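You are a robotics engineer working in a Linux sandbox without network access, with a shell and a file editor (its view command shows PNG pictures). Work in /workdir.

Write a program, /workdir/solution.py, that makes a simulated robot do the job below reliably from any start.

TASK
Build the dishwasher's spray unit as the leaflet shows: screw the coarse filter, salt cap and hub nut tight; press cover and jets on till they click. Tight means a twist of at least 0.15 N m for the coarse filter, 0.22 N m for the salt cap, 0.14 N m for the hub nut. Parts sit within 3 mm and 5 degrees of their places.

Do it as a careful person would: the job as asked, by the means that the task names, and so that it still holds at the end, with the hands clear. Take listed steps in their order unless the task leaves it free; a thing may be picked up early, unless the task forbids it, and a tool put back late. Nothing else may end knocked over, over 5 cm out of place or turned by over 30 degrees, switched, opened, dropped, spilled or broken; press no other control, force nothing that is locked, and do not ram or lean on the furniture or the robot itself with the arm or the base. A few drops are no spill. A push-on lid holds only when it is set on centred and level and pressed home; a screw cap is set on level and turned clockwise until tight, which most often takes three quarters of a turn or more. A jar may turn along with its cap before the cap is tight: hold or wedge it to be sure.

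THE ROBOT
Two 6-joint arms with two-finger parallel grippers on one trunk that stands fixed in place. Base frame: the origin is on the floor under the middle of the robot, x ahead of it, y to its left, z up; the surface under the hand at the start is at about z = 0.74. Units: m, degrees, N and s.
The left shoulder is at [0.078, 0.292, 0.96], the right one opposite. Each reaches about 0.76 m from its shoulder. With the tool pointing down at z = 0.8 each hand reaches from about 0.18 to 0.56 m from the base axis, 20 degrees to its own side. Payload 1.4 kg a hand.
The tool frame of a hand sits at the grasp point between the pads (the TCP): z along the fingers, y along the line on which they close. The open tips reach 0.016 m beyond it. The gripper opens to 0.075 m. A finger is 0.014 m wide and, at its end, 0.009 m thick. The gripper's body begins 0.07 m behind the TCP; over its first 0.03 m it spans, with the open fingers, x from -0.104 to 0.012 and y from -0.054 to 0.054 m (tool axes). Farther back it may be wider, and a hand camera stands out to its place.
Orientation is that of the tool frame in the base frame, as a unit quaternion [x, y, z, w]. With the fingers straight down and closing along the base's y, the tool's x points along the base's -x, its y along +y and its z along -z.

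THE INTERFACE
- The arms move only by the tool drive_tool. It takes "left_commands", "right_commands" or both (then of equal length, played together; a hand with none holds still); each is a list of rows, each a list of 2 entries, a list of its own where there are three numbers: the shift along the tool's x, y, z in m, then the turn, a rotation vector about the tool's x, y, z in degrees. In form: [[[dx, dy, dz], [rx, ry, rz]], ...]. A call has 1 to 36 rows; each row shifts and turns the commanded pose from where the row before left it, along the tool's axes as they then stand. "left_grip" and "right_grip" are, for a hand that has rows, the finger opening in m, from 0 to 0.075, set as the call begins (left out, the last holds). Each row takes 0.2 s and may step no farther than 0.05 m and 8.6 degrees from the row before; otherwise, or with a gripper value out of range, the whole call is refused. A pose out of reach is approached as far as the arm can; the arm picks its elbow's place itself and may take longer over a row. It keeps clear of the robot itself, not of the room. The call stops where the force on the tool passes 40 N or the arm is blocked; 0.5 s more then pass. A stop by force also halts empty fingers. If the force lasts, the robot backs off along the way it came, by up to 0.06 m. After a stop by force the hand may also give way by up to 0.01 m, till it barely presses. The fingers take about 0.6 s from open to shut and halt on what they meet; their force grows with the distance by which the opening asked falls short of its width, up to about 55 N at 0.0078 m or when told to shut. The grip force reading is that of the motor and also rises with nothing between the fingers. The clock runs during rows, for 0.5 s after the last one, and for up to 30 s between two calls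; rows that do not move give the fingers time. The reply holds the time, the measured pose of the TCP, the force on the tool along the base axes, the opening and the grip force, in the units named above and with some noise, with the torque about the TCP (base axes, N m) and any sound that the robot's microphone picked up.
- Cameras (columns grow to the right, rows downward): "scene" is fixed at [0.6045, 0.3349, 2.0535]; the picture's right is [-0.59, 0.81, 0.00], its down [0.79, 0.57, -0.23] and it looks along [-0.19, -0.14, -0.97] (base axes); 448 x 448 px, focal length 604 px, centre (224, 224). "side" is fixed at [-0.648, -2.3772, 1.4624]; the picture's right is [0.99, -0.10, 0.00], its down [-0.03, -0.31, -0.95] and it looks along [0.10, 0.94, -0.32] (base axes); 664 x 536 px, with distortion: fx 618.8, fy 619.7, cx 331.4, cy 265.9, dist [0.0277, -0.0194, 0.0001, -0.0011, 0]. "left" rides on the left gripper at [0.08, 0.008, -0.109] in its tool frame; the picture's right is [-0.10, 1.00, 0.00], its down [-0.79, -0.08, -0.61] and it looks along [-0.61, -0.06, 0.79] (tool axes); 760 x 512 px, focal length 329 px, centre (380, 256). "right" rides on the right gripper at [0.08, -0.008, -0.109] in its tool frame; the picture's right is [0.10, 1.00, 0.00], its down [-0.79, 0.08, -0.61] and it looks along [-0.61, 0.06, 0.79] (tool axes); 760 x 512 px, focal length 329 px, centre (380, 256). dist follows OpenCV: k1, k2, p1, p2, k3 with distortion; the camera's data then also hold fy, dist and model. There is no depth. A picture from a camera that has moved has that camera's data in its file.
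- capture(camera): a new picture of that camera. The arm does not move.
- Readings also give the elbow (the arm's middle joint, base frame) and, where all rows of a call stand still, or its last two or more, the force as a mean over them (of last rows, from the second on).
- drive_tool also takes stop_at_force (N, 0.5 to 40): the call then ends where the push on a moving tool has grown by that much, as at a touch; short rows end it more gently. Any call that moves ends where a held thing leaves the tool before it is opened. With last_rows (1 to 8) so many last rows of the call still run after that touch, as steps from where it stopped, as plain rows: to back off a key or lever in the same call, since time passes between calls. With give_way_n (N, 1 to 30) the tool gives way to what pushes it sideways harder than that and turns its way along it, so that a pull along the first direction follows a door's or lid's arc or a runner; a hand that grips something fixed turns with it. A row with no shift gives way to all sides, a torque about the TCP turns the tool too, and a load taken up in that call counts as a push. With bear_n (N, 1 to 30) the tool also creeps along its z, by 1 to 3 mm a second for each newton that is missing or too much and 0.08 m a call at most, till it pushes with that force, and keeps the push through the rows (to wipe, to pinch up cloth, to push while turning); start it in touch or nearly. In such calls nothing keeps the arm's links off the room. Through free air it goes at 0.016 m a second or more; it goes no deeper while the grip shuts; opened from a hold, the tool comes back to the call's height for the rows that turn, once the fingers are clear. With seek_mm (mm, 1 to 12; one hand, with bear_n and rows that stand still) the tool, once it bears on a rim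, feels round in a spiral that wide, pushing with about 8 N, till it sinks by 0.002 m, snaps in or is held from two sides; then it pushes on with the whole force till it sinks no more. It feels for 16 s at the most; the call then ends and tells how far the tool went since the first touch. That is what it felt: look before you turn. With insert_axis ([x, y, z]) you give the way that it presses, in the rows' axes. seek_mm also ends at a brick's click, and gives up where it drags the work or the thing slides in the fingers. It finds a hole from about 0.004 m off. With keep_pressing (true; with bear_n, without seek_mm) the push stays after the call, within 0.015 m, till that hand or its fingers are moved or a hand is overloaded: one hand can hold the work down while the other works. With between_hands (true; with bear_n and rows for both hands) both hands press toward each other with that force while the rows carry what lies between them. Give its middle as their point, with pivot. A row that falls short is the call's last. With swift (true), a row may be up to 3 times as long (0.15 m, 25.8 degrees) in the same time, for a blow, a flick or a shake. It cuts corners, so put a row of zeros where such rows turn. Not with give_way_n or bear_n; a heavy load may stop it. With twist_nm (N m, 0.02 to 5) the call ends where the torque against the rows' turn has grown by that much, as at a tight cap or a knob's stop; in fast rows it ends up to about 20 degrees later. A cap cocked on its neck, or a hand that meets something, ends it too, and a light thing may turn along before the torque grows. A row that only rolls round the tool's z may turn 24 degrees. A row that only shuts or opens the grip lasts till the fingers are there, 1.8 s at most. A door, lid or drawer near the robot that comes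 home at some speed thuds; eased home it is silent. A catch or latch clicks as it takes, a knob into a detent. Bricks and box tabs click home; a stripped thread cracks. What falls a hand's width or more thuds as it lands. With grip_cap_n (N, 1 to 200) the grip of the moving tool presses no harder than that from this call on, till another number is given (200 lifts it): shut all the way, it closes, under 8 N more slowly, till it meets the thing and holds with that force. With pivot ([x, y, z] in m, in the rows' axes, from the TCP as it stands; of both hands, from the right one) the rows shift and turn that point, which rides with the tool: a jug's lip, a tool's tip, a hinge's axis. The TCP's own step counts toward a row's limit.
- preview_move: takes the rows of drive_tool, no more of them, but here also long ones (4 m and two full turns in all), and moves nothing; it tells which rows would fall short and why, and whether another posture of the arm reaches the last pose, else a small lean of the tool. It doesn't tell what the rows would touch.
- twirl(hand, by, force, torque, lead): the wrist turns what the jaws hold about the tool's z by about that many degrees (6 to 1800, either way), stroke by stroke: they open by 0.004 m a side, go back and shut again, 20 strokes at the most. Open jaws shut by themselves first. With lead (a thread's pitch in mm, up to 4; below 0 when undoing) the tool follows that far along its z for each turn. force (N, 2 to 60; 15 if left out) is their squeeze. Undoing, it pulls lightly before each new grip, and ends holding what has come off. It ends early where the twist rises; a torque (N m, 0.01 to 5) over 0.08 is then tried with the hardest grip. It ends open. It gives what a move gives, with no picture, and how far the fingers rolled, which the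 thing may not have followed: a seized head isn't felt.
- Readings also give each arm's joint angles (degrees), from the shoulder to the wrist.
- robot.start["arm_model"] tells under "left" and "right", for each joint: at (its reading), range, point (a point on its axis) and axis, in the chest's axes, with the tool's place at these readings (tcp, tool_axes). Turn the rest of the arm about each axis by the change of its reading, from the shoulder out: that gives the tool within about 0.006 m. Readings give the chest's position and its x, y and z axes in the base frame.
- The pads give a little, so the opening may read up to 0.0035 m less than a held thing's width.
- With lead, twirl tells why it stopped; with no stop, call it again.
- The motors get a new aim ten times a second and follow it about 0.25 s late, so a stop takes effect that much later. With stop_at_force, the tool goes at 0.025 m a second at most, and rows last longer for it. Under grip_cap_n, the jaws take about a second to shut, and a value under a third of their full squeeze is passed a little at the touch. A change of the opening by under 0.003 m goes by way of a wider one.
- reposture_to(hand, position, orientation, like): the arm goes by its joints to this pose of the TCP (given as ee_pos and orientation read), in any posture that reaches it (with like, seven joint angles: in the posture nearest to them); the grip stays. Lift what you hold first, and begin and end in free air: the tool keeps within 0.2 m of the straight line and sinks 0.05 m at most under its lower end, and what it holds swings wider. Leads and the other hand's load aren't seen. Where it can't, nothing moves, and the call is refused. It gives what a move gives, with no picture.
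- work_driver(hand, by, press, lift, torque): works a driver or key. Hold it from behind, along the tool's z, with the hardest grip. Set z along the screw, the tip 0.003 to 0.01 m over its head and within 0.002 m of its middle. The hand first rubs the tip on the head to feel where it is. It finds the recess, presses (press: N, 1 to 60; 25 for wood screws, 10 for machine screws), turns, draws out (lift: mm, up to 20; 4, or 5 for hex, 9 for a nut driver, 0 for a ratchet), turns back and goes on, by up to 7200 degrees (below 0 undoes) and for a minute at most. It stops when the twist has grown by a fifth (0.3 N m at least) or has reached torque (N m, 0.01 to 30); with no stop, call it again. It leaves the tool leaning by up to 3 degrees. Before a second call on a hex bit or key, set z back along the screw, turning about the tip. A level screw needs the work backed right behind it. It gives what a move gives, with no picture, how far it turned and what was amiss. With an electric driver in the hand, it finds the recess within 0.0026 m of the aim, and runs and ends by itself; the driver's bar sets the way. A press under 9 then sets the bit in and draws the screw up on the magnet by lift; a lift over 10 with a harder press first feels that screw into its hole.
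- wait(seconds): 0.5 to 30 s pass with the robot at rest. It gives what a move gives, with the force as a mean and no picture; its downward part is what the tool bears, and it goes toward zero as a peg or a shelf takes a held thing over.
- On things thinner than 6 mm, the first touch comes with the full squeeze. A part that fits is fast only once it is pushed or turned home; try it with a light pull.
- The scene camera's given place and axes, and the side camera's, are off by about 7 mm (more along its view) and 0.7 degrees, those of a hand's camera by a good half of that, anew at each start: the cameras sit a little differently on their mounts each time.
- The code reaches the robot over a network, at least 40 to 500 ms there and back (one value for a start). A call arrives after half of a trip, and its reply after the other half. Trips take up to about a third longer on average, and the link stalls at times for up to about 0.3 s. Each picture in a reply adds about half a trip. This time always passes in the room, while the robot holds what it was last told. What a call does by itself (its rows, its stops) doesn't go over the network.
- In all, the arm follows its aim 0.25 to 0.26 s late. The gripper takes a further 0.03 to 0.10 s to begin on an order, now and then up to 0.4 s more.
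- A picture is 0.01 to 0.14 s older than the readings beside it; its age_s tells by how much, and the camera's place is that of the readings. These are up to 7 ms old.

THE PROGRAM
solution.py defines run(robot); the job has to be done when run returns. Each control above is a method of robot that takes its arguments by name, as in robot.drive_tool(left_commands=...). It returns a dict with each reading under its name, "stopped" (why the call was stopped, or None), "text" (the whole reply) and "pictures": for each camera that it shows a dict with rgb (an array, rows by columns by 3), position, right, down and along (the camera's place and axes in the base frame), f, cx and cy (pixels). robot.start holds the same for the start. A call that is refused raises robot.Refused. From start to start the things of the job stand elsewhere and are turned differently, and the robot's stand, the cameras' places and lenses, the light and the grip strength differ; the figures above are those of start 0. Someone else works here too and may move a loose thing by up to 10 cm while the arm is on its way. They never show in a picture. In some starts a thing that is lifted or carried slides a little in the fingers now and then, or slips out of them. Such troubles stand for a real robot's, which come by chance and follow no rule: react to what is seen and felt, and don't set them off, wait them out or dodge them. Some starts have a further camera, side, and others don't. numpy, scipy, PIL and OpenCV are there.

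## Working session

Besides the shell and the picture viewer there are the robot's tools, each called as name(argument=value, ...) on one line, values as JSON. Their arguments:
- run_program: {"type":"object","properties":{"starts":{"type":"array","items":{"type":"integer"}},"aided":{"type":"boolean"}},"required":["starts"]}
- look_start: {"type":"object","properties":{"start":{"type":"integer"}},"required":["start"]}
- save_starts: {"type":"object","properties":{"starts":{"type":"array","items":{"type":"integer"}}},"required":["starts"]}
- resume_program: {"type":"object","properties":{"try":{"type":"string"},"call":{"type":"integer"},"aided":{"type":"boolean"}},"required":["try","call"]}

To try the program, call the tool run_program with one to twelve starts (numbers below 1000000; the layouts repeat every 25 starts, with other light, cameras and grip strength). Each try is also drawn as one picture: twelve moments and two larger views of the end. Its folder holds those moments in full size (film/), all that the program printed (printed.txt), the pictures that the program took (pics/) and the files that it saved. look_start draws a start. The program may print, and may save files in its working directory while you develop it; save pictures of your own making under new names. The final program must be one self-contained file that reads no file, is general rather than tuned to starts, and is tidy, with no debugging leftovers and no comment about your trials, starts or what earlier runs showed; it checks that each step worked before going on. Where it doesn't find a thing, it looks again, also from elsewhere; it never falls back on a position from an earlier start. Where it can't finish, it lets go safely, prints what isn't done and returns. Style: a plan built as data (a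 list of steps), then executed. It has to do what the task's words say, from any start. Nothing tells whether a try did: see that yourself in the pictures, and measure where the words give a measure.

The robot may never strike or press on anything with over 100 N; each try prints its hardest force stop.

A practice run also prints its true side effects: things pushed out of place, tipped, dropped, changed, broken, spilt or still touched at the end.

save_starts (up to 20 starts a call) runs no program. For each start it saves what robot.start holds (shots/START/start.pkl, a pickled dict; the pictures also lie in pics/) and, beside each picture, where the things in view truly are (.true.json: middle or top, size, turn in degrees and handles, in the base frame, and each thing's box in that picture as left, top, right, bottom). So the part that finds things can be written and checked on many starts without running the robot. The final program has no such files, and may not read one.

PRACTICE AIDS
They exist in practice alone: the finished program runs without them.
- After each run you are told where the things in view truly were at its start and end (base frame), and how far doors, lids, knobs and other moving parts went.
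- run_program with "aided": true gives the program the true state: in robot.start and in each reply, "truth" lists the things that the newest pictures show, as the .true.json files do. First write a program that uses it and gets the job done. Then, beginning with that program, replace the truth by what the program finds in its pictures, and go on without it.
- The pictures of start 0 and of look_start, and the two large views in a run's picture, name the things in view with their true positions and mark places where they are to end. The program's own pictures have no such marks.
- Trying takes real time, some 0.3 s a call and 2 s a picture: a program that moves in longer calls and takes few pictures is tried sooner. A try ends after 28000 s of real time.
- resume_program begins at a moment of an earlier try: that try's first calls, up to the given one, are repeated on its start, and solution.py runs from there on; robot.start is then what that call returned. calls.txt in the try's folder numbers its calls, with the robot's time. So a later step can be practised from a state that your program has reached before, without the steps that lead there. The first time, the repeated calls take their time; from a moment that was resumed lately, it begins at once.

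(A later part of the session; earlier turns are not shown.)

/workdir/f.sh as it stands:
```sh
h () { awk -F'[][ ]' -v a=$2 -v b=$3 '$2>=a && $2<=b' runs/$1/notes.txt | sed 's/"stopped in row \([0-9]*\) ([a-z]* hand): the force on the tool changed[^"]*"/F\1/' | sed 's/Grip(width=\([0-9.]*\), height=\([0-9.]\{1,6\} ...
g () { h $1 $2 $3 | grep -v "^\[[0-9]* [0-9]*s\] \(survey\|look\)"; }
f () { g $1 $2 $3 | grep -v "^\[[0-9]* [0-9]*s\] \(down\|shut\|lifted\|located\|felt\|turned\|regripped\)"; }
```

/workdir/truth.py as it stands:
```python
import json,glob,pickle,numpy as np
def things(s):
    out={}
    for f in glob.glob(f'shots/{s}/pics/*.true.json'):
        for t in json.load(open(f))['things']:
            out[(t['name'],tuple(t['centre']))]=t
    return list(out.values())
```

```bash
cd /workdir; cat src/HEAD src/main.py src/devhooks.py src/job.py src/world.py src/planner.py
```

```text
"""Builds the dishwasher's spray unit by working through PLAN.

Everything is found by fitting edge models to the hand cameras' pictures. The same pictures, with the
tub as a target, calibrate both arms. Each part is looked at before it is gripped, in the hand, and in
its place; a press has to click and a screw has to pass its twist. After a mishap the step is tried again.
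"""


def run(robot):
    job, open_steps = Job(robot), list(PLAN)
    try:
        while open_steps:
            job.do(open_steps[0])
            del open_steps[0]
        print("The spray unit is built.")
    except Failure as failure:
        print(failure, "Not done:", ", ".join(str(step) for step in open_steps if step.needed))
    job.withdraw()


# ---------------------------------------------------------------- development only
import os, pickle, time
np.set_printoptions(precision=2, suppress=True, linewidth=200)
_dev = {"calls": 0, "out": None, "t": 0}
def note(*a):
    if _dev["out"] is None: _dev["out"] = open("notes.txt", "w")
    _dev["out"].write(f"[{_dev['calls']} {_dev['t']:.0f}s] " + " ".join(map(str, a)) + "\n"); _dev["out"].flush()
def mm(T, B=None):
    return np.round(difference(T, pose() if B is None else B) * ([1000] * 3 + [57.3] * 3), 1)
class Counting:
    def __init__(self, robot, start): self._r, self.start, self.Refused = robot, start, robot.Refused
    def __getattr__(self, name):
        def call(**k):
            _dev["calls"] += 1
            r = getattr(self._r, name)(**k); _dev["t"] = r.get("time_s", _dev["t"]); _dev["last"] = r
            if r.get("stopped") and "as much as" not in r["stopped"] and "amount asked" not in r["stopped"]: note("STOP", r["stopped"])
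            return r
        return call
def checkpoint(w, tag):
    st = dict(start=w.robot.start, calls=_dev["calls"], tag=tag, place=w.calibration.place, parts=[{k: v for k, v in vars(p).items() if k != "kind"} for p in w.scene.parts],
              arms=[dict(errors=a.errors, leaning=a.leaning, mount_offsets=a.mount_offsets, hold=a.hold, parked=a.parked, grip=vars(a.grip) if hasattr(a,"grip") else None) for a in w.arms],
              held=[w.scene.parts.index(a.part) if a.part else None for a in w.arms], sightings=[w.calibration.sightings[a] for a in w.arms])
    st["start"] = {k: ({n: {q: u for q, u in p.items() if q != "rgb"} for n, p in v.items()} if k == "pictures" else v) for k, v in st["start"].items()}
    pickle.dump(st, open(f"state_{_dev['calls']:04d}.pkl", "wb")); note("checkpoint", tag)
def begin(robot, cls):
    """-> workplace, tag of the checkpoint resumed from (None for a fresh start)"""
    if robot.start["time_s"] < 0.01: return cls(Counting(robot, robot.start)), None
    st = pickle.load(open(open("/workdir/tmp/resume.txt").read().strip(), "rb")); _dev["calls"] = st["calls"]
    w = cls(Counting(robot, st["start"])); w.calibration.place = st["place"]; w.scene.fixed[3] = TRUNK, inverse(w.calibration.tub)
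    for p, d in zip(w.scene.parts, st["parts"]): vars(p).update(d)
    for a, d, h, s in zip(w.arms, st["arms"], st["held"], st["sightings"]):
        vars(a).update(d); a.grip = d.get("grip") and Grip(**d["grip"]); a.calibrate(a.errors, w.calibration.tub); a.part = None if h is None else w.scene.parts[h]; w.calibration.sightings[a] = s
    r = w.robot.wait(seconds=0.5)
    for a in w.arms: a.read(r)
    return w, st["tag"]
def snap(name, picture, items, z=2, box=(180, 60, 580, 380)):
    im = cv2.resize(np.clip(picture.rgb[:, :, ::-1], 0, 255).astype('uint8'), None, fx=z, fy=z, interpolation=cv2.INTER_CUBIC)
    for k, (shape, at) in enumerate(items):
        for u in picture.edges(shape, at, [o for o in items if o[1] is not at])[2]: cv2.circle(im, np.int32(((u + .5) * z - .5) * 16), 12, [(0, 255, 0), (255, 0, 255), (0, 255, 255)][k % 3], -1, cv2.LINE_AA, 4)
    cv2.imwrite(f"v{_dev['calls']:04d}_{name}.jpg", im[box[1] * z:box[3] * z, box[0] * z:box[2] * z], [1, 90])
def said(r):
    return [l[:150] for l in r["text"].splitlines() if not l.startswith(("left", "right", "chest", "time_s", "head pan"))]
_look = Workplace.look
def _logged(self, arm, *a, **k):
    shot = _look(self, arm, *a, **k)
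    pickle.dump(dict(shot={n: v for n, v in shot.items() if n != "rgb"}, camera=arm.tool @ arm.mount(), mount=arm.mount(), width=arm.width, tub=self.calibration.tub, hand=arm.hand, errors=[a.errors for a in self.arms], placed=[(MOUNTS.index(s), self.scene.parts.index(p)) for s, p in self.placed.items() if p in self.scene.parts], sum=int(shot["rgb"].sum()),
                     poses=[p.pose for p in self.scene.parts], loose=[p.loose for p in self.scene.parts], held=self.scene.parts.index(arm.part) if arm.part else None, hold=arm.hold), open(f"look_{_dev['calls']:04d}.pkl", "wb"))
    return shot
Workplace.look = _logged


# ---------------------------------------------------------------- looking

class Workplace:
    """The two arms, what they know of themselves and of the bench, and their moves through free air."""

    def __init__(self, robot):
        self.robot, self.arms = robot, [Arm(robot, hand) for hand in ("left", "right")]
        self.calibration = Calibration(self.arms)
        self.scene = Scene(inverse(self.calibration.tub))
        self.cells = np.stack(np.meshgrid(*(np.arange(a + 0.05, b - 0.02, 0.015) for a, b in zip(*AREA)), 0.008), -1).reshape(-1, 3)
        self.views, self.busy = {}, self.arms[0]

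    def other(self, arm):
        return self.arms[arm.side > 0]

    def obstacles(self, arm):
        return self.scene.things() + [(HAND, self.other(arm).tool)]

    def load(self, arm):
        """The spheres of what the hand holds, in the tool's frame."""
        if arm.part is None:
            return np.zeros((0, 4))
        return np.c_[apply(inverse(arm.hold), arm.part.kind.spheres[:, :3]), arm.part.kind.spheres[:, 3]]

    def travel(self, arm, goal, width=OPEN):
        """Brings a hand to a pose in free air. The other one makes room, unless it holds something."""
        if self.other(arm).part is None:
            self.park(self.other(arm))
        arm.parked, self.busy = False, arm
        self.fly(arm, goal, width)

    def park(self, arm, outward=20):
        if not arm.parked:
            goals = inverse(self.calibration.tub) @ pose([(0.24, arm.side * y, 1.03) for y in (0.365, 0.33, 0.295, 0.26)], attitude(arm.side * outward, 0))
            self.fly(arm, goals[np.argmax(np.minimum(gaps(goals, hand_spheres(OPEN), self.scene.fixed).min(1), 0.015))], OPEN)
            arm.parked = True

    def fly(self, arm, goal, width):
        spheres = np.vstack([hand_spheres(arm.width if arm.part else width), self.load(arm)])
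        path = route(arm, goal, spheres, self.obstacles(arm), 0.03 if arm.part else 0.04)
        if arm.follow(path, None if arm.part else width):
            raise Failure(f"the {arm.hand} hand was stopped on its way: {arm.reply['stopped']}")
        arm.settle(goal, 0.003, 2)

    def picture(self, arm, shot, joints=None):
        return Picture(shot, arm.true(arm.joints if joints is None else joints) @ arm.mount(), arm.mount(), arm.width)

    def look(self, arm):
        """Takes a picture and learns from the fingers and the tub in it how the arm truly stands."""
        shot, calibration = arm.capture(), self.calibration
        if arm.width > OPEN - 0.003:
            picture = Picture(shot, arm.mount(), arm.mount(), arm.width)
            if calibration.seen(arm, False):
                fit = picture.fit(fingers_shape(arm.width), pose(), spread(2, 0.3), reach=4, masked=False)
            else:
                fit = find_fingers(picture, arm.width, np.arange(-0.012, 0.013, 0.002))
            if fit.good(0.7):
                calibration.add(arm, picture.camera, fit, False)
                if calibration.seen(arm, False) == 1:
                    calibration.solve()
        picture, known = self.picture(arm, shot), calibration.seen(arm, True)
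        others = self.scene.things()[3:] + ([(arm.part.kind.shape, arm.tool @ inverse(arm.hold))] if arm.part else [])
        doubt = spread(12, 3) if known < 3 else spread(4, 0.8)
        fit = picture.fit(TUB, pose(), doubt, others, reach=(45, 25, 20, 10)[min(known, 3)])
        fit = picture.fit(TUB, pose(), doubt, others, reach=4, guess=fit.pose)
        if not known and not fit.good(0.86, 150):
            fit = find_tub(picture)
        note("look", arm.hand, "tub %.2f %d" % (fit.share, fit.count), mm(fit.pose))
        if fit.good(0.84, 70):
            calibration.add(arm, picture.camera, fit, True)
            calibration.solve()
            self.scene.fixed[3] = TRUNK, inverse(calibration.tub)
        return shot

    def facing(self, arm, target, distance, yaws, part=None):
        """A free pose in reach from which the hand's camera looks down on a point, and on a part there, if there is one."""
        rotations = attitude(*(g.ravel() for g in np.meshgrid(yaws, (0, 10, 20, 30, 40))))
        tools = pose(target - distance * rotations[:, :, 2], rotations)
        costs = strain(arm, tools) - 10 * unit((tools @ arm.mount())[:, :3, 3] - target)[:, 2]
        costs += NEVER * (gaps(tools, hand_spheres(OPEN), self.scene.things()).min(1) < 0.025)
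        for k in np.flatnonzero(costs < NEVER / 2) if part else ():
            costs[k] += 30 * screened(tools[k] @ arm.mount(), part.kind, part.pose, self.scene.things(part))
        return tools[np.argmin(costs)] if costs.min() < NEVER / 2 else None

    def calibrate(self):
        """Finds the tub, and has each hand look at it from several sides."""
        for arm in self.arms:
            if arm.tool[2, 3] < 0.25:
                arm.go(shifted(arm.tool, (0.26 - arm.tool[2, 3]) * Z), 0.03)
            self.look(arm)
        for y in 0, -0.2, 0.2, -0.1, 0.1:
            if not any(self.calibration.seen(arm, True) for arm in self.arms):
                arm = self.arms[y <= 0]
                view = self.facing(arm, np.array([0, y, 0.06]), 0.22, range(0, 360, 15))
                if view is not None:
                    self.travel(arm, view)
                    self.look(arm)
        shots, target = [], np.array([0, -0.02, 0.08])
        for arm in self.arms:
            for k, (yaw, distance) in enumerate(((-60, 0.15), (60, 0.15), (0, 0.11), (-30, 0.18), (30, 0.18), (0, 0.2))):
                goal = self.facing(arm, target, distance, [yaw + angle_about(Z, X, target - apply(arm.stand, arm.chain.points[0]))])
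                if goal is not None and (k < 3 or self.calibration.seen(arm, True) < 3):
                    self.travel(arm, goal)
                    shots.append((arm, self.look(arm), arm.joints))
            if self.calibration.seen(arm, True) < 2:
                raise Failure(f"the {arm.hand} hand's camera does not find the tub")
        return [self.picture(*shot) for shot in shots]

    def look_afresh(self):
        """Forgets where the loose parts are and finds them again."""
        parts = [part for part in self.scene.parts if part.loose]
        for part in parts:
            part.pose = None
        self.survey(parts)

    def survey(self, wanted, pictures=()):
        """Looks over the bench, each time where most is still unseen, till the wanted parts are all found."""
        solid = self.scene.fixed[:1] + self.scene.fixed[3:]
        for arm in self.arms:
            if arm not in self.views:
                self.views[arm] = viewpoints(arm, self.cells, self.scene.fixed)
        unseen, used = np.ones(len(self.cells)), {arm: np.zeros(len(self.views[arm][0]), bool) for arm in self.arms}
        for picture in pictures:
            self.scene.update(picture)
            unseen[in_view(picture.camera, self.cells, solid)] *= 0.2
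        for _ in range(24):
            if all(part.pose is not None for part in wanted):
                return
            gains = {arm: (self.views[arm][1] @ unseen) * ~used[arm] * (0.6 if arm.parked else 1) for arm in self.arms}
            arm = max(self.arms, key=lambda arm: gains[arm].max())
            best = np.argmax(gains[arm])
            used[arm][best] = True
            unseen[self.views[arm][1][best]] *= 0.1
            self.travel(arm, self.views[arm][0][best])
            self.scene.update(self.picture(arm, self.look(arm)))
            note("survey", arm.hand, [part.kind.name for part in wanted if part.pose is None])


# ---------------------------------------------------------------- what stands where

@dataclass(eq=False)
class Part:
    kind: Kind
    pose: np.ndarray = None   # in the tub's frame; None while it is not known
    loose: bool = True        # False once it is in a hand or mounted
    upset: bool = False       # True once it may have fallen
    shunned: tuple = ()       # poses of the tool in which it has been tried

    def shuns(self, tools):
        """The extra cost of tool poses that are near those."""
        return sum(8 * (np.linalg.norm(difference(tools, tool) * np.repeat((20, 3), 3), axis=1) < 1) for tool in self.shunned)


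class Scene:
    """The parts' places as the pictures so far have shown them."""

    def __init__(self, trunk):
        self.fixed = [(TUB, pose()), (FIXTURES, pose()), LEAFLETS, (TRUNK, trunk)]
        self.parts = [Part(kind) for kind in KINDS.values() for _ in range(2 if "jet" in kind.name else 1)]
        self.rest, self.blade = self.named("washer rest")[0], self.named("spray arm")[0]

    def named(self, name):
        return [part for part in self.parts if part.kind.name == name]

    def things(self, *but):
        return self.fixed + [(part.kind.shape, part.pose) for part in self.parts if part.pose is not None and part not in but]

    def level(self, kind, at):
        """The height at which a part would stand there: on the bench, in or on the tub, or for a ring on the rest's bar."""
        if at[2, 3] > BELLY and TUB.hides(100 * Z, at[None, :3, 3] * (1, 1, 0))[0]:
            sinks = at[1, 3] > -0.045 and kind.radius < 0.05 and self.named("mesh plate")[0].loose
            return FLOOR if sinks else PLATE_TOP
        if kind.face > 0.007 or kind.period:
            return 0.0
        return REST_TOP * (self.rest.pose is None or np.all(np.abs(apply(inverse(self.rest.pose), at[:3, 3])[:2]) < (0.062, 0.014)))

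    def recognise(self, picture, part, kind, at, flattest=0.5):
        """The fit if the picture shows the part in about that posture and pose, and whether the place was in plain view."""
        others = picture.screens(kind.shape, at, self.things(part))
        whole = len(picture.edges(kind.shape, at, masked=False)[0])
        shown = len(picture.edges(kind.shape, at, others)[0]) / max(whole, 1)
        steep = unit(picture.camera[:3, 3] - at[:3, 3])[2]
        if shown < 0.55 or steep < flattest:
            return None, False
        fit = fitted(picture, kind, at, others)
        plausible = fit.good(0.45, 0.3 * whole) and (painted(picture, kind, fit.pose, others) or part.pose is not None and fit.share > (0.7 if kind.tipped else 0.82))
        if plausible and part.upset:
            fit = likeliest(picture, fit, others)
        if plausible and fit.good(0.64, 0.45 * whole * (fit.kind is kind)):
            return fit, True
        return None, shown > 0.8 and steep > 0.6

    def free(self, part, kind, at):
        """Whether the part could stand there without being in or on a fixture or a larger thing."""
        cores = [apply(at, kind.spheres[:, :3] * (1, 1, flat)) for flat in (1, 0.1)]
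        smaller = [other for other in self.parts[self.parts.index(part):] if other.kind.name != kind.name and other.loose]
        return all(np.mean(shape.distance(apply(inverse(there), core)) < 0) < 0.25 for shape, there in self.things(part, *smaller) for core in cores)

    def update(self, picture):
        """Follows the loose parts that a picture shows and searches it for missing ones."""
        for part in (part for part in self.parts if part.loose):
            if part.pose is not None:
                part.pose[2, 3] = self.level(part.kind, part.pose)
                fit, plain = self.recognise(picture, part, part.kind, part.pose)
                if plain:
                    self.place(part, fit)
            if part.pose is None or not self.free(part, part.kind, part.pose):
                part.pose = None
                self.place(part, self.search(picture, part))

    def place(self, part, fit):
        """Notes a part as a fit has it, or as missing."""
        part.kind, part.pose = (fit.kind, fit.pose) if fit else (part.kind, None)
        if fit:
            part.pose[2, 3] = self.level(part.kind, part.pose)

    def search(self, picture, part):
        """The fit of a missing part in a picture, or None. One that may have fallen is also sought on its side and on the tub."""
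        upright = KINDS[part.kind.name]
        levels = {self.level(upright, self.rest.pose), 0.0} if self.rest.pose is not None else {self.level(upright, pose(X))}
        if part.upset:
            levels |= {self.level(upright, pose((*xy, RIM))) for xy in (NECK, SUMP)}
        fits = []
        for kind, level in product(POSTURES[upright.name][:1 + part.upset], levels):
            for at in candidates(picture, kind, level, AREA, self.fixed[:1]):
                if self.level(kind, at) == level and self.free(part, kind, at):
                    fit = self.recognise(picture, part, kind, at)[0]
                    if fit and self.free(part, fit.kind, fit.pose):
                        fits.append(fit)
                        break
        return max(fits, key=lambda fit: fit.share, default=None)


# ---------------------------------------------------------------- choosing poses and ways

HOVER = 0.07        # from where a part is looked at before it is gripped
YAWS = pose(rotation=turn(Z, np.arange(0.0, 360, 6)))
TILTS = (0, 7, -7, 11, 14, -14, 18, 21, -21, 25, 29, 34, 39, 43)
SKIM = 0.009        # the height at which a cup is drawn over the bench and the tub's feet
NEVER = 1e3         # the cost of what cannot be done


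class Failure(Exception):
    """A step, or an attempt at it, cannot go on."""


class Missing(Failure):
    """A search of the whole bench has not shown a part."""


def attitude(yaw, tilt):
    """The tool pointing down, leaning toward its camera by tilt."""
    return turn(Z, np.asarray(yaw, float)) @ turn(-Y, np.asarray(tilt, float)) @ DOWN


def hold_for(grip, yaw, tilt, roll=0.0):
    """The tool's pose in a part's frame: its fingertips at the grip's height, and their pads across the part's middle."""
    rotation = attitude(0, tilt)
    lowest = min((rotation @ (x, 0, TIP))[2] for x in (-0.007, 0.007))
    pad = rotation @ (0, 0, TIP - 0.005)
    return pose((*grip.xy, grip.height), turn(Z, float(yaw)) @ turn(X, float(roll))) @ pose((-pad[0], 0, -lowest), rotation)


def gaps(tools, spheres, things, ground=0.0):
    """For each pose of the tool, how far each of its spheres stays from the bench and the things, up to 0.04 m."""
    centres, radii = np.ascontiguousarray(apply(tools, spheres[:, :3]).reshape(-1, 3).T), np.tile(spheres[:, 3], len(tools))
    nearest = np.minimum(centres[2] - ground, radii + 0.04)
    for shape, at in things:
        local = at[:3, :3].T @ centres - (at[:3, 3] @ at[:3, :3])[:, None]
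        near = np.maximum(shape.bounds[0, :, None] - local, local - shape.bounds[1, :, None]).max(0) < nearest
        if near.any():
            nearest[near] = np.minimum(nearest[near], shape.distance(local[:, near].T))
    return (nearest - radii).reshape(len(tools), len(spheres))


def strain(arm, tools):
    """The cost of tool poses for the joints: it grows toward their limits and toward a straight elbow."""
    joints = arm.aim(tools)
    slack, elbow = arm.chain.slack(joints), joints[..., 2]
    straight = np.maximum(50 - elbow, 0) / 15 + 1.5 * np.maximum(31 - elbow, 0)
    return np.where(slack > 1, 4 / np.maximum(slack, 1) + straight + np.abs(joints[..., 5]) / 400, NEVER)


def cost_of(arm, ways, width, things, firm=99):
    """The cost of short ways of the hand, given as (choices, poses along the way, 4, 4). So many first poses must be in reach."""
    spheres = hand_spheres(width)
    costs, room = np.zeros(len(ways)), np.full((len(ways), len(spheres)), 0.04)
    for k, tools in enumerate(np.swapaxes(ways, 0, 1)):
        left = costs < NEVER
        if left.any():
            costs[left] = np.maximum(costs[left], np.minimum(strain(arm, tools[left]), NEVER if k < firm else 25))
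            left = costs < NEVER
            room[left] = np.minimum(room[left], gaps(tools[left], spheres, things))
            costs[room.min(1) < -0.004] = NEVER
    tightest = room[:, spheres[:, 2] < -0.015].min(1)
    costs += 15 * np.digitize(-room.min(1), (0.0005, 0.002)) + 12 * np.clip(1 - tightest / 0.007, 0, 2) ** 2
    return costs + np.sum(np.clip(1 - room / 0.012, 0, 2) ** 3, 1)


def screened(camera, kind, at, things):
    """The share of a part's outline that the things hide from a camera."""
    local, _, seen = kind.shape.outline(apply(inverse(at), camera[:3, 3]))
    return hidden(camera[:3, 3], apply(at, local[seen][::3]), things).mean()


def pick_costs(arm, kind, places, grip, hold, things):
    """The cost of gripping a part at each of these places, coming along the fingers with the part in view."""
    tools = places @ hold
    ways = [tools, shifted(tools, 0.02 * Z)] + [tools @ pose(-back * Z) for back in (0.015, 0.04, HOVER)]
    costs = cost_of(arm, np.stack(ways, 1), grip.opening, things, 3)
    for k in np.flatnonzero(costs < min(costs.min() + 3, NEVER)):
        costs[k] += 3 * screened(ways[-1][k] @ arm.mount(), kind, places[k], things[:1])
    return costs


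def place_costs(arm, places, grip, hold, rise, things, swing=0):
    """The cost of bringing a held part down on each of these places from that height, turning it and letting it go."""
    ways = [shifted(places @ hold, up * Z) for up in np.linspace(0, rise, 3)]
    ways += [places @ pose(rotation=turn(Z, -angle)) @ hold for angle in np.linspace(0, swing, int(np.ceil(abs(swing) / 33)) + 1)[1:]]
    return cost_of(arm, np.stack(ways, 1), grip.opening, things)


def route(arm, goal, spheres, things, pace):
    """Joints that lead up, across and down to a pose, clear of the things and above any that may have been moved.

    Where something overhangs an end of the way, the hand leaves or comes in aslant.
    """
    start, ways = arm.tool, []
    allowed = min(0.012, gaps(np.array([start, goal]), spheres, things).min()) - 0.003
    ground = 0.05 if np.linalg.norm(difference(goal, start) * (1, 1, 0, 0.1, 0.1, 0.1)) > 0.03 else -1
    shoulder = apply(arm.stand, arm.chain.points[0]) * (1, 1, 0)
    for rises in (1, 1), (1, 0.02), (0.02, 1):
        for height in np.arange(min(start[2, 3], goal[2, 3]), 0.36, 0.025):
            above, beyond = (shifted(T, np.clip(height - T[2, 3], 0, rise) * Z) for T, rise in zip((start, goal), rises))
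            legs, middle = (arm.line(start, above, pace), arm.line(beyond, goal, pace)), shoulder - 0.33 * unit(shoulder) + height * Z
            for via in ([], [pose(beyond[:3, 3], above[:3, :3])], [pose(above[:3, 3], beyond[:3, :3])],
                        [pose(middle, above[:3, :3]), pose(middle, beyond[:3, :3])]):
                stops = [above, *via, beyond]
                across = np.vstack([arm.sweep(a, b, pace) for a, b in zip(stops, stops[1:])])
                path = np.vstack([legs[0], across, legs[1]])
                needed = gaps(arm.true(path), spheres, things).min() - allowed
                wished = gaps(arm.true(across), spheres, things, ground).min() - 0.02 if ground > 0 else 0
                if min(needed, wished) >= 0:
                    return path
                ways.append((3 * min(needed, 0) + min(wished, 0) - 0.02 * height - 0.001 * len(via), needed, path))
        _, needed, path = max(ways, key=lambda way: way[0])
        if needed > -0.004:
            break
    if needed < -0.012:
        raise Failure("no free way for the " + arm.hand + " hand")
    return path


def sidestep(arm, hand, load, things):
    """The level shift after which a part that was just gripped can rise freely, as from under the tub's edge."""
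    shifts = np.array([0 * X] + [far * turn(Z, angle) @ X for far in (0.008, 0.016, 0.03, 0.045) for angle in range(0, 360, 30)])
    costs = []
    for shift in shifts:
        along = gaps(shifted(arm.tool, np.linspace(0, 1, 4)[:, None] * shift + 0.003 * Z), np.vstack([hand, load]), things, -1).min(1)
        rising = shifted(arm.tool, shift + np.arange(0.012, 0.1, 0.012)[:, None] * Z)
        room = gaps(rising, np.vstack([hand, load]), things, -1).min()
        costs.append(np.linalg.norm(shift) + 6 * max(0, 0.006 - room) + 6 * max(0, min(along[0], 0.004) - along.min())
                     + 0.1 * (not arm.reaches(rising[0])))
    return shifts[np.argmin(costs)]


def viewpoints(arm, cells, things):
    """Poses from which a hand can look over the bench, and which cells each of them shows well."""
    x, y, yaw, tilt = (g.ravel() for g in np.meshgrid(np.arange(-0.15, 0.25, 0.06), np.arange(-0.35, 0.36, 0.07), np.arange(0, 360, 30), (0, 15, 30)))
    tools = pose(np.c_[x, y, np.full(len(x), 0.17)], attitude(yaw, tilt))
    tools = tools[arm.chain.slack(arm.aim(tools)) > 5]
    tools = tools[gaps(tools, hand_spheres(OPEN), things).min(1) > 0.025]
    return tools, np.array([in_view(tool @ arm.mount(), cells, things) for tool in tools])


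def in_view(camera, cells, things):
    """Which cells a hand's camera sees steeply, from near by and clear of its fingers."""
    local = apply(inverse(camera), cells)
    across, down = (local[:, :2] / np.maximum(local[:, 2:], 0.01)).T
    far = np.linalg.norm(local, axis=1)
    shown = (np.abs(across) < 1.0) & (-0.7 < down) & (down < -0.12) & (far < 0.45) & (camera[2, 3] > 0.68 * far)
    shown[shown] = ~hidden(camera[:3, 3], cells[shown], things, 0.004)
    return shown
```

```bash
cd /workdir; . f.sh; ls runs/044_start160 | head -30; grep -n "=====\|FAIL\|rake" runs/044_start160/notes.txt | sed 's/Grip(width=\([0-9.]*\), height=\([0-9.]\{1,6\}\)[0-9]*.*xy=\(([^)]*)\).*roll=\([-0-9]*\)[^)]*)/w\1 h\2 \3 r\4/' | cut -c1-200; cat wp.py; cat an66.py
```

```text
calls.txt
film
film.png
look_0002.pkl
look_0004.pkl
look_0008.pkl
look_0011.pkl
look_0014.pkl
look_0021.pkl
look_0024.pkl
look_0027.pkl
look_0030.pkl
look_0033.pkl
look_0037.pkl
look_0041.pkl
look_0045.pkl
look_0049.pkl
look_0065.pkl
look_0085.pkl
look_0089.pkl
look_0094.pkl
look_0109.pkl
look_0118.pkl
look_0130.pkl
look_0147.pkl
look_0153.pkl
look_0165.pkl
look_0179.pkl
look_0182.pkl
look_0199.pkl
18:[45 113s] ===== drain valve 5.6 right w0.018 h0.014 (0, 0) r0 tilt 0 0 [ -27.8 -327.8    0.    -0.    -0.    18. ] [-36.  40.  44.]
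39:[89 191s] ===== pump cover 15.0 right w0.032 h0.0090 (0, 0) r0 tilt 21 0 [-117.4 -261.4    0.    -0.     0.    30. ] [  37. -360.    0.]
48:[114 242s] ===== pump cover 5.2 right w0.032 h0.004 (0, 0) r0 tilt 10 0 [  36.9 -359.8    0.     0.     0.     6. ] [-36.  40.  58.]
62:[147 293s] ===== mesh plate 9.2 left w0.012 h0.005 (0.01, -0.036) r0 tilt 10 0 [ 32.1 248.7   0.   -0.    0.  160.5] [ 0. 50. 78.]
77:[179 353s] ===== fine filter 3.3 left w0.056 h0.057 (0, 0) r0 tilt 0 0 [133.3   0.8   0.   -0.    0.  -84. ] [ 0. 95. 23.]
93:[211 418s] ===== coarse filter 7.0 right w0.012 h0.0475 (0, 0) r0 tilt 7 0 [ 188.1 -185.     0.    -0.    -0.    67.7] [ -91. -200.    0.]
102:[236 469s] ===== coarse filter 3.7 left w0.012 h0.0475 (0, 0) r0 tilt 0 195 [ -91.1 -200.6    0.     0.     0.    18.1] [ 0. 95. 48.]
124:[282 562s] ===== salt seal 2.8 right w0.052 h0.0005 (0, 0) r0 tilt 0 0 [  -3.9 -196.    14.     0.     0.   -36. ] [  0. -78.  78.]
140:[316 618s] ===== salt cap 4.1 right w0.052 h0.005 (0, 0) r0 tilt 10 195 [ 194.4 -318.6    0.    -0.    -0.    12. ] [  0. -78.  83.]
169:[378 760s] ===== bearing washer 2.0 right w0.034 h0.0005 (0, 0) r0 tilt 0 0 [  -6.7 -270.1   14.     0.     0.    48. ] [  0.   0. 101.]
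184:[404 806s] ===== spray arm 2.5 left w0.046 h0.004 (0, 0) r0 tilt 0 0 [201.4 235.2   0.    0.   -0.   87.6] [  0.   0. 107.]
199:[439 876s] ===== hub nut 4.0 right w0.033 h0.004 (0, 0) r0 tilt 0 195 [ 132.5 -394.5    0.    -0.    -0.    12. ] [  0.   0. 123.]
250:[555 1205s] ===== orange jet 8.7 left w0.016 h0.004 (0, 0) r0 tilt 14 0 [ -85.5 -127.7    0.     0.    -0.   -78. ] [  89. -200.    0.]
260:[584 1261s] ===== orange jet 2.4 right w0.016 h0.004 (0, 0) r0 tilt 0 0 [  88.2 -200.4    0.     0.     0.    36. ] [  -1. -130.  120.]
280:[635 1346s] FAILURE press orange jet no hand can bring it to its place 
282:[635 1346s] FAILURE press orange jet no hand can bring it to its place 
284:[635 1346s] FAILURE press orange jet no hand can bring it to its place 
290:[646 1377s] FAILURE press orange jet no hand can bring it to its place 
292:[646 1377s] FAILURE press orange jet no hand can bring it to its place 
294:[646 1377s] FAILURE press orange jet no hand can bring it to its place 
296:[646 1377s] FAILURE press orange jet no hand can bring it to its place 
298:[646 1377s] FAILURE press orange jet no hand can bring it to its place 
from an8 import *
def note(*a): pass
import dev; dev.note=note
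MIX=int(os.environ.get('MIX',0))
SEED=int(os.environ.get('SEED',0))
def job(s):
    r=R(); r.start=pickle.load(open(f'shots/{s}/start.pkl','rb')); tub,parts=layout(s)
    if tub is None: tub=pose((.41,.185,.74),turn(Z,float(TUB19)))
    own=tub
    if MIX:
        tub=layout((s+MIX)%25)[0]
        if tub is None: tub=pose((.41,.185,.74),turn(Z,float(TUB19)))
    w=Job(r); w.calibration.place=np.r_[tub[:2,3],heading(tub)]
    rng=np.random.default_rng(s*100+SEED)
    for a in w.arms: a.calibrate(rng.normal(size=len(Arm.DOUBT))*Arm.DOUBT*(SEED>0),tub)
    S=w.scene=Scene(inverse(tub))
    for n,T in parts:
        free=[p for p in S.named(n) if p.pose is None]
        if free: free[0].pose=inverse(own)@T
    return w
TUB19=-0.4
def draw_top(w,title='',sc=700,tools=()):
    tub=w.calibration.tub; im=np.full((int(.55*sc),int(1.1*sc),3),235,np.uint8)
    def px(P): return np.c_[(.55-P[...,1].ravel())*sc,(.65-P[...,0].ravel())*sc]
    cv2.rectangle(im,tuple(np.int32(px(np.array([.168,.43,0]))[0])),tuple(np.int32(px(np.array([0,-.43,0]))[0])),(90,90,90),-1)
    for shape,at in w.scene.things():
        if shape is TRUNK: continue
        T=tub@at; col=(0,0,0)
        for p in w.scene.parts:
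            if p.pose is at: col={'orange jet':(0,120,255),'drain valve':(0,0,255),'salt cap':(0,160,0),'hub nut':(255,0,0),'fine filter':(255,120,0),'white jet':(200,0,200),'pump cover':(200,0,200)}.get(p.kind.name,(80,80,80))
        for lo,hi in shape.boxes:
            P=apply(T,[(lo[0],lo[1],0),(hi[0],lo[1],0),(hi[0],hi[1],0),(lo[0],hi[1],0)]); cv2.polylines(im,[np.int32(px(P))],True,col,1,cv2.LINE_AA)
        for x,y,_,r,lo,hi in shape.tubes: cv2.circle(im,tuple(np.int32(px(apply(T,(x,y,0)))[0])),int(r*sc+.5),col,1 if r>.017 else -1,cv2.LINE_AA)
    return cv2.putText(im,title,(4,18),0,.6,(0,0,200),2)
def tag(c,direct,step=None): return '%s%.0f'%(c.arm.hand[0].upper() if direct else c.arm.hand[0],c.cost)+('r%d'%c.grip.roll if c.grip.roll else '')+('t%.0f'%np.degrees(np.arccos(-c.hold[2,2])) if c.hold[2,2]>-.9 or c.swing and c.hold[2,2]>-.99 else '')+('s%d'%c.swing if 0<c.swing<195 else '')+('P' if c.grip in BLADE_GRIPS else '')+('W' if c.grip.width==.038 else '')+('a%d'%(c.grip.xy[0]*1000) if c.grip.xy[0] and not c.grip.yaws else '')+('h' if c.grip.risk in(5,8,10,19,11,13,22) and not c.grip.yaws and c.grip.height>.008 else '')
def pk(w,part,c): row.append('>'+part.kind.name.split()[0]+':'+tag(c,False)); c.arm.part=part
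def la(w,arm,target): arm.part.pose=target; arm.part=None
def rk(w,cup,part,uses):
    c=w.fetch(cup,uses); c.arm.part=None; row.append('RAKE %s %s '%(np.round(part.pose[:2,3]*1000),[(mm(T)[[0,1,5]]).round().astype(int).tolist() for T in c.target[[3,4,-2,-1]]]+[tag(c,True)])); part.pose=trailing(c.target[:,:3,3],part); cup.pose=None; c.arm.part,c.arm.grip,c.arm.hold=cup,c.grip,c.hold; w.put_down(c.arm)
row=[]
Job.pick=pk; Job.lay_aside=la; Job.rake=rk; Job.turn_blade=lambda w,g,*a:(w.spin(g),row.append("TURN%.0f"%g)); Job.survey=lambda *a:None
if __name__=='__main__':
  for s in map(int,sys.argv[1:]):
    w=job(s); row=[]; t=time.process_time()
    for p in w.scene.parts:
        if p.pose is None and p.kind.grips: p.pose=pose((.15,-.33,0))
    for step in PLAN:
        if step.action=='make_room': row.append('['); w.make_room(step); row.append(']')
        if not step.part: continue
        parts=[p for p in w.scene.named(step.part) if p.loose and p.pose is not None]
        part=min(parts,key=lambda part: np.linalg.norm(part.pose[:3,3]-w.seats(step)[0,:3,3]))
        try:
            h=NO_CARRY if step.base=='tub' else w.pair(step,part)
            if h.cost>8 and step.base!='tub': row.append('H%.0f'%h.cost)
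            c=w.fetch(part,lambda:w.mounts(step,part,helper=h)); row.pop()
            if len(tag(c,True))>2: row.append(step.part.split()[0]+':'+tag(c,True))
        except Failure as f: row.append('FAIL '+step.part+str(np.round(part.pose[:2,3]*1000)))
        part.pose,part.loose,w.placed[step]=w.seats(step)[0],False,part
    print(s,'%.0fs'%(time.process_time()-t),' '.join(row),flush=True)
from wp import *
def ready(s):
    w=job(s)
    for step in PLAN[1:4]:
        part=w.scene.named(step.part)[0]; part.pose,part.loose,w.placed[step]=w.seats(step)[0],False,part
    return w,w.scene.named(CUP)[0]
if __name__!="__main__": raise_=1
ims=[]
for s in (6,5) if __name__=="__main__" else ():
    w,cup=ready(s); ims.append(draw_top(w,str(s),900)); print(s,mm(w.scene.fixed[3][1]))
    for p in w.scene.parts:
        if p.loose and p.pose is not None and p.kind.radius<.02:
            step=[t for t in MOUNTS if t.part==p.kind.name][-1]
            e=ease_of(w.arms,p,w.scene.things(p))
            if e>12:
                things=w.scene.things(p,cup)
                R=rakings(w.arms,cup,p,things,w.around(step,p)); print(p.kind.name,mm(p.pose)[:2],e,len(R))
                for c in R[:2]:
                    sp=hand_spheres(c.grip.opening); g=gaps(c.target@c.hold,sp,things)
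                    print(c.arm.hand,mm(c.hold)[4],c.cost,np.round(g.min(1)*1000,1),sp[g.argmin(1)][[3,-1]]*1000,strain(c.arm,c.target@c.hold).round(1))
if ims: montage(ims,1)
```

```bash
cd /workdir; . f.sh; h 044_start160 160 185; cat dev.py | head -120; cat an8.py
```

```text
[165 333s] look left tub 0.00 0 [0. 0. 0. 0. 0. 0.]
[165 333s] in hand 0.71 123 / 0.70 122 [-0.4  1.2  2.3 -0.6  0.3 -0.8] [-0.5  1.2  2.5 -0.5  0.4 -0.7]
[165 333s] base 0.00 0 [0. 0. 0. 0. 0. 0.]
[172 342s] presented [ 0.2  0.  25.9 -0.1 -0.  -0. ]
[173 344s] felt 0.001 [ 0.  -0.7 -0.6  0.1  0.3  0.3] [0.0, 0.6, 0.4]
[174 347s] lowered 8 [F9] [-0.2 -0.6  1.1 -0.1  0.2  0.3] [0.3, 0.6, 1.0]
[179 353s] look left tub 0.78 105 [ 1.6 -0.7 -0.1 -0.2 -0.5  0.1]
[179 353s] base 0.76 102 [ 1.3 -0.6 -0.2 -0.2 -0.3  0. ]
[179 353s] mounted 0.90 54 [ 0.1  1.   0.2 -0.2  0.8  0.4]
[179 353s] ===== fine filter 3.3 left w0.056 h0.057 (0, 0) r0 tilt 0 0 [133.3   0.8   0.   -0.    0.  -84. ] [ 0. 95. 23.]
[182 372s] look left tub 0.69 125 [ 0.2 -1.6 -1.1 -0.1 -0.4  0. ]
[182 372s] located fine filter [-1.1 -1.7 -0.   0.   0.   0. ]
import os; os.environ['OMP_NUM_THREADS']=os.environ['OPENBLAS_NUM_THREADS']='1'
import pickle,sys,glob,time
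for _m in open('/workdir/src/ORDER').read().split(): exec(compile(open(f'/workdir/src/{_m}.py').read(),f'src/{_m}.py','exec'))
np.set_printoptions(precision=2,suppress=True,linewidth=200)
def read(pic): return pose(pic['position'],Rotation.from_matrix(np.array([pic['right'],pic['down'],pic['along']]).T).as_matrix())
def MOUNT(h):
    s=1 if h=='left' else -1
    return pose((.08,s*.00786,-.109),Rotation.from_matrix([[-s*.0974,-.787,-.6092],[.99525,-s*.0772,-s*.0594],[0,-.6121,.7908]]).as_matrix())
def canvas(pic,z=1,gain=1): return cv2.resize(np.clip(pic.rgb[:,:,::-1]*gain,0,255).astype('uint8'),None,fx=z,fy=z,interpolation=cv2.INTER_CUBIC)
def draw(im,pic,shape,at,others=(),col=(0,255,0),z=1,masked=True):
    for u in pic.edges(shape,at,others,masked)[2]: cv2.circle(im,np.int32(((u+.5)*z-.5)*16),12,col,-1,cv2.LINE_AA,4)
def montage(ims,cols,name='tmp/a.png'):
    h=max(i.shape[0] for i in ims); w=max(i.shape[1] for i in ims)
    ims=[cv2.copyMakeBorder(i,0,h-i.shape[0],0,w-i.shape[1],cv2.BORDER_CONSTANT) for i in ims]
    while len(ims)%cols: ims.append(ims[0]*0)
    cv2.imwrite('/workdir/'+name,np.vstack([np.hstack(ims[i:i+cols]) for i in range(0,len(ims),cols)]))
from truth import things as _things
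def layout(s):
    """true poses: tub, list of (name, pose)"""
    T={}
    for k in (s%25,s%25+25):
        for t in _things(k): T[t['name'],tuple(t['centre'])]=t
    T=list(T.values()); T=[t for i,t in enumerate(T) if not any(u['name']==t['name'] and np.linalg.norm(np.subtract(u['centre'],t['centre']))<.005 for u in T[:i])]
    P=lambda t:pose((*t['centre'][:2],t['foot_top_z'][0]),turn(Z,float(t['yaw'])))
    c=[t for t in T if t['name']=='crumb catcher']
    tub=P(c[0])@pose((-.41,.05,0),turn(Z,90.)) if c else None
    return tub,[(t['name'],P(t)) for t in T]
cv2.setNumThreads(1)
_sums={}
def relook(run,call):
    """-> picture, scene, record of a logged look"""
    d=pickle.load(open(f'/workdir/runs/{run}/look_{call:04d}.pkl','rb'))
    if run not in _sums: _sums[run]={int(cv2.imread(f).sum()):f for f in glob.glob(f'/workdir/runs/{run}/pics/*t.png')}
    d['shot']['rgb']=cv2.imread(_sums[run][d['sum']])[:,:,::-1]
    S=Scene(inverse(d['tub']))
    for p,T,l in zip(S.parts,d['poses'],d['loose']): p.pose,p.loose=T,l
    d['tool']=d['camera']@inverse(d['mount'])
    return Picture(d['shot'],d['camera'],d['mount'],d['width']),S,d
def looks(run): return sorted(int(f[-8:-4]) for f in glob.glob(f'/workdir/runs/{run}/look_*.pkl'))
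def mm(T,B=None): return np.round(difference(T,pose() if B is None else B)*([1000]*3+[57.3]*3),1)
from dev import *

class R: pass
def setup(s):
    r=R(); r.start=pickle.load(open(f'shots/{s}/start.pkl','rb')); tub,parts=layout(s)
    if tub is None: return None
    arms=[Arm(r,h) for h in('left','right')]
    for a in arms: a.calibrate(a.errors,tub)
    S=Scene(inverse(tub))
    for n,T in parts:
        free=[p for p in S.named(n) if p.pose is None]
        if free: free[0].pose=inverse(tub)@T
    return arms,S
if __name__=='__main__':
  for s in range(25):
    x=setup(s)
    if x is None: continue
    arms,S=x; row=[]; t=time.process_time()
    for p in S.parts:
        if p.pose is None or not p.kind.grips: continue
        o=[]
        for a in arms:
            for gi,g in enumerate(p.kind.grips):
                places=p.pose@YAWS if not g.yaws else p.pose[None]
                for tilt in(0,-10,-20,10,20,30,40):
                    for yaw in g.yaws or(0,):
                        for aside in(0,.004):
                            c=pick_costs(a,p.kind,places,g,hold_for(g,yaw,tilt,aside),S.things()).min(); o.append((c+abs(tilt)/10+aside*500+gi,a.hand[0],tilt,gi,aside))
        c=min(o)
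        if c[0]>5 or c[2]: row.append('%s %.0f %s t%d g%d a%d'%(p.kind.name.split()[0],c[0],c[1],c[2],c[3],c[4]*1000))
    print(s,'%.0fs'%(time.process_time()-t),'; '.join(row),flush=True)
```

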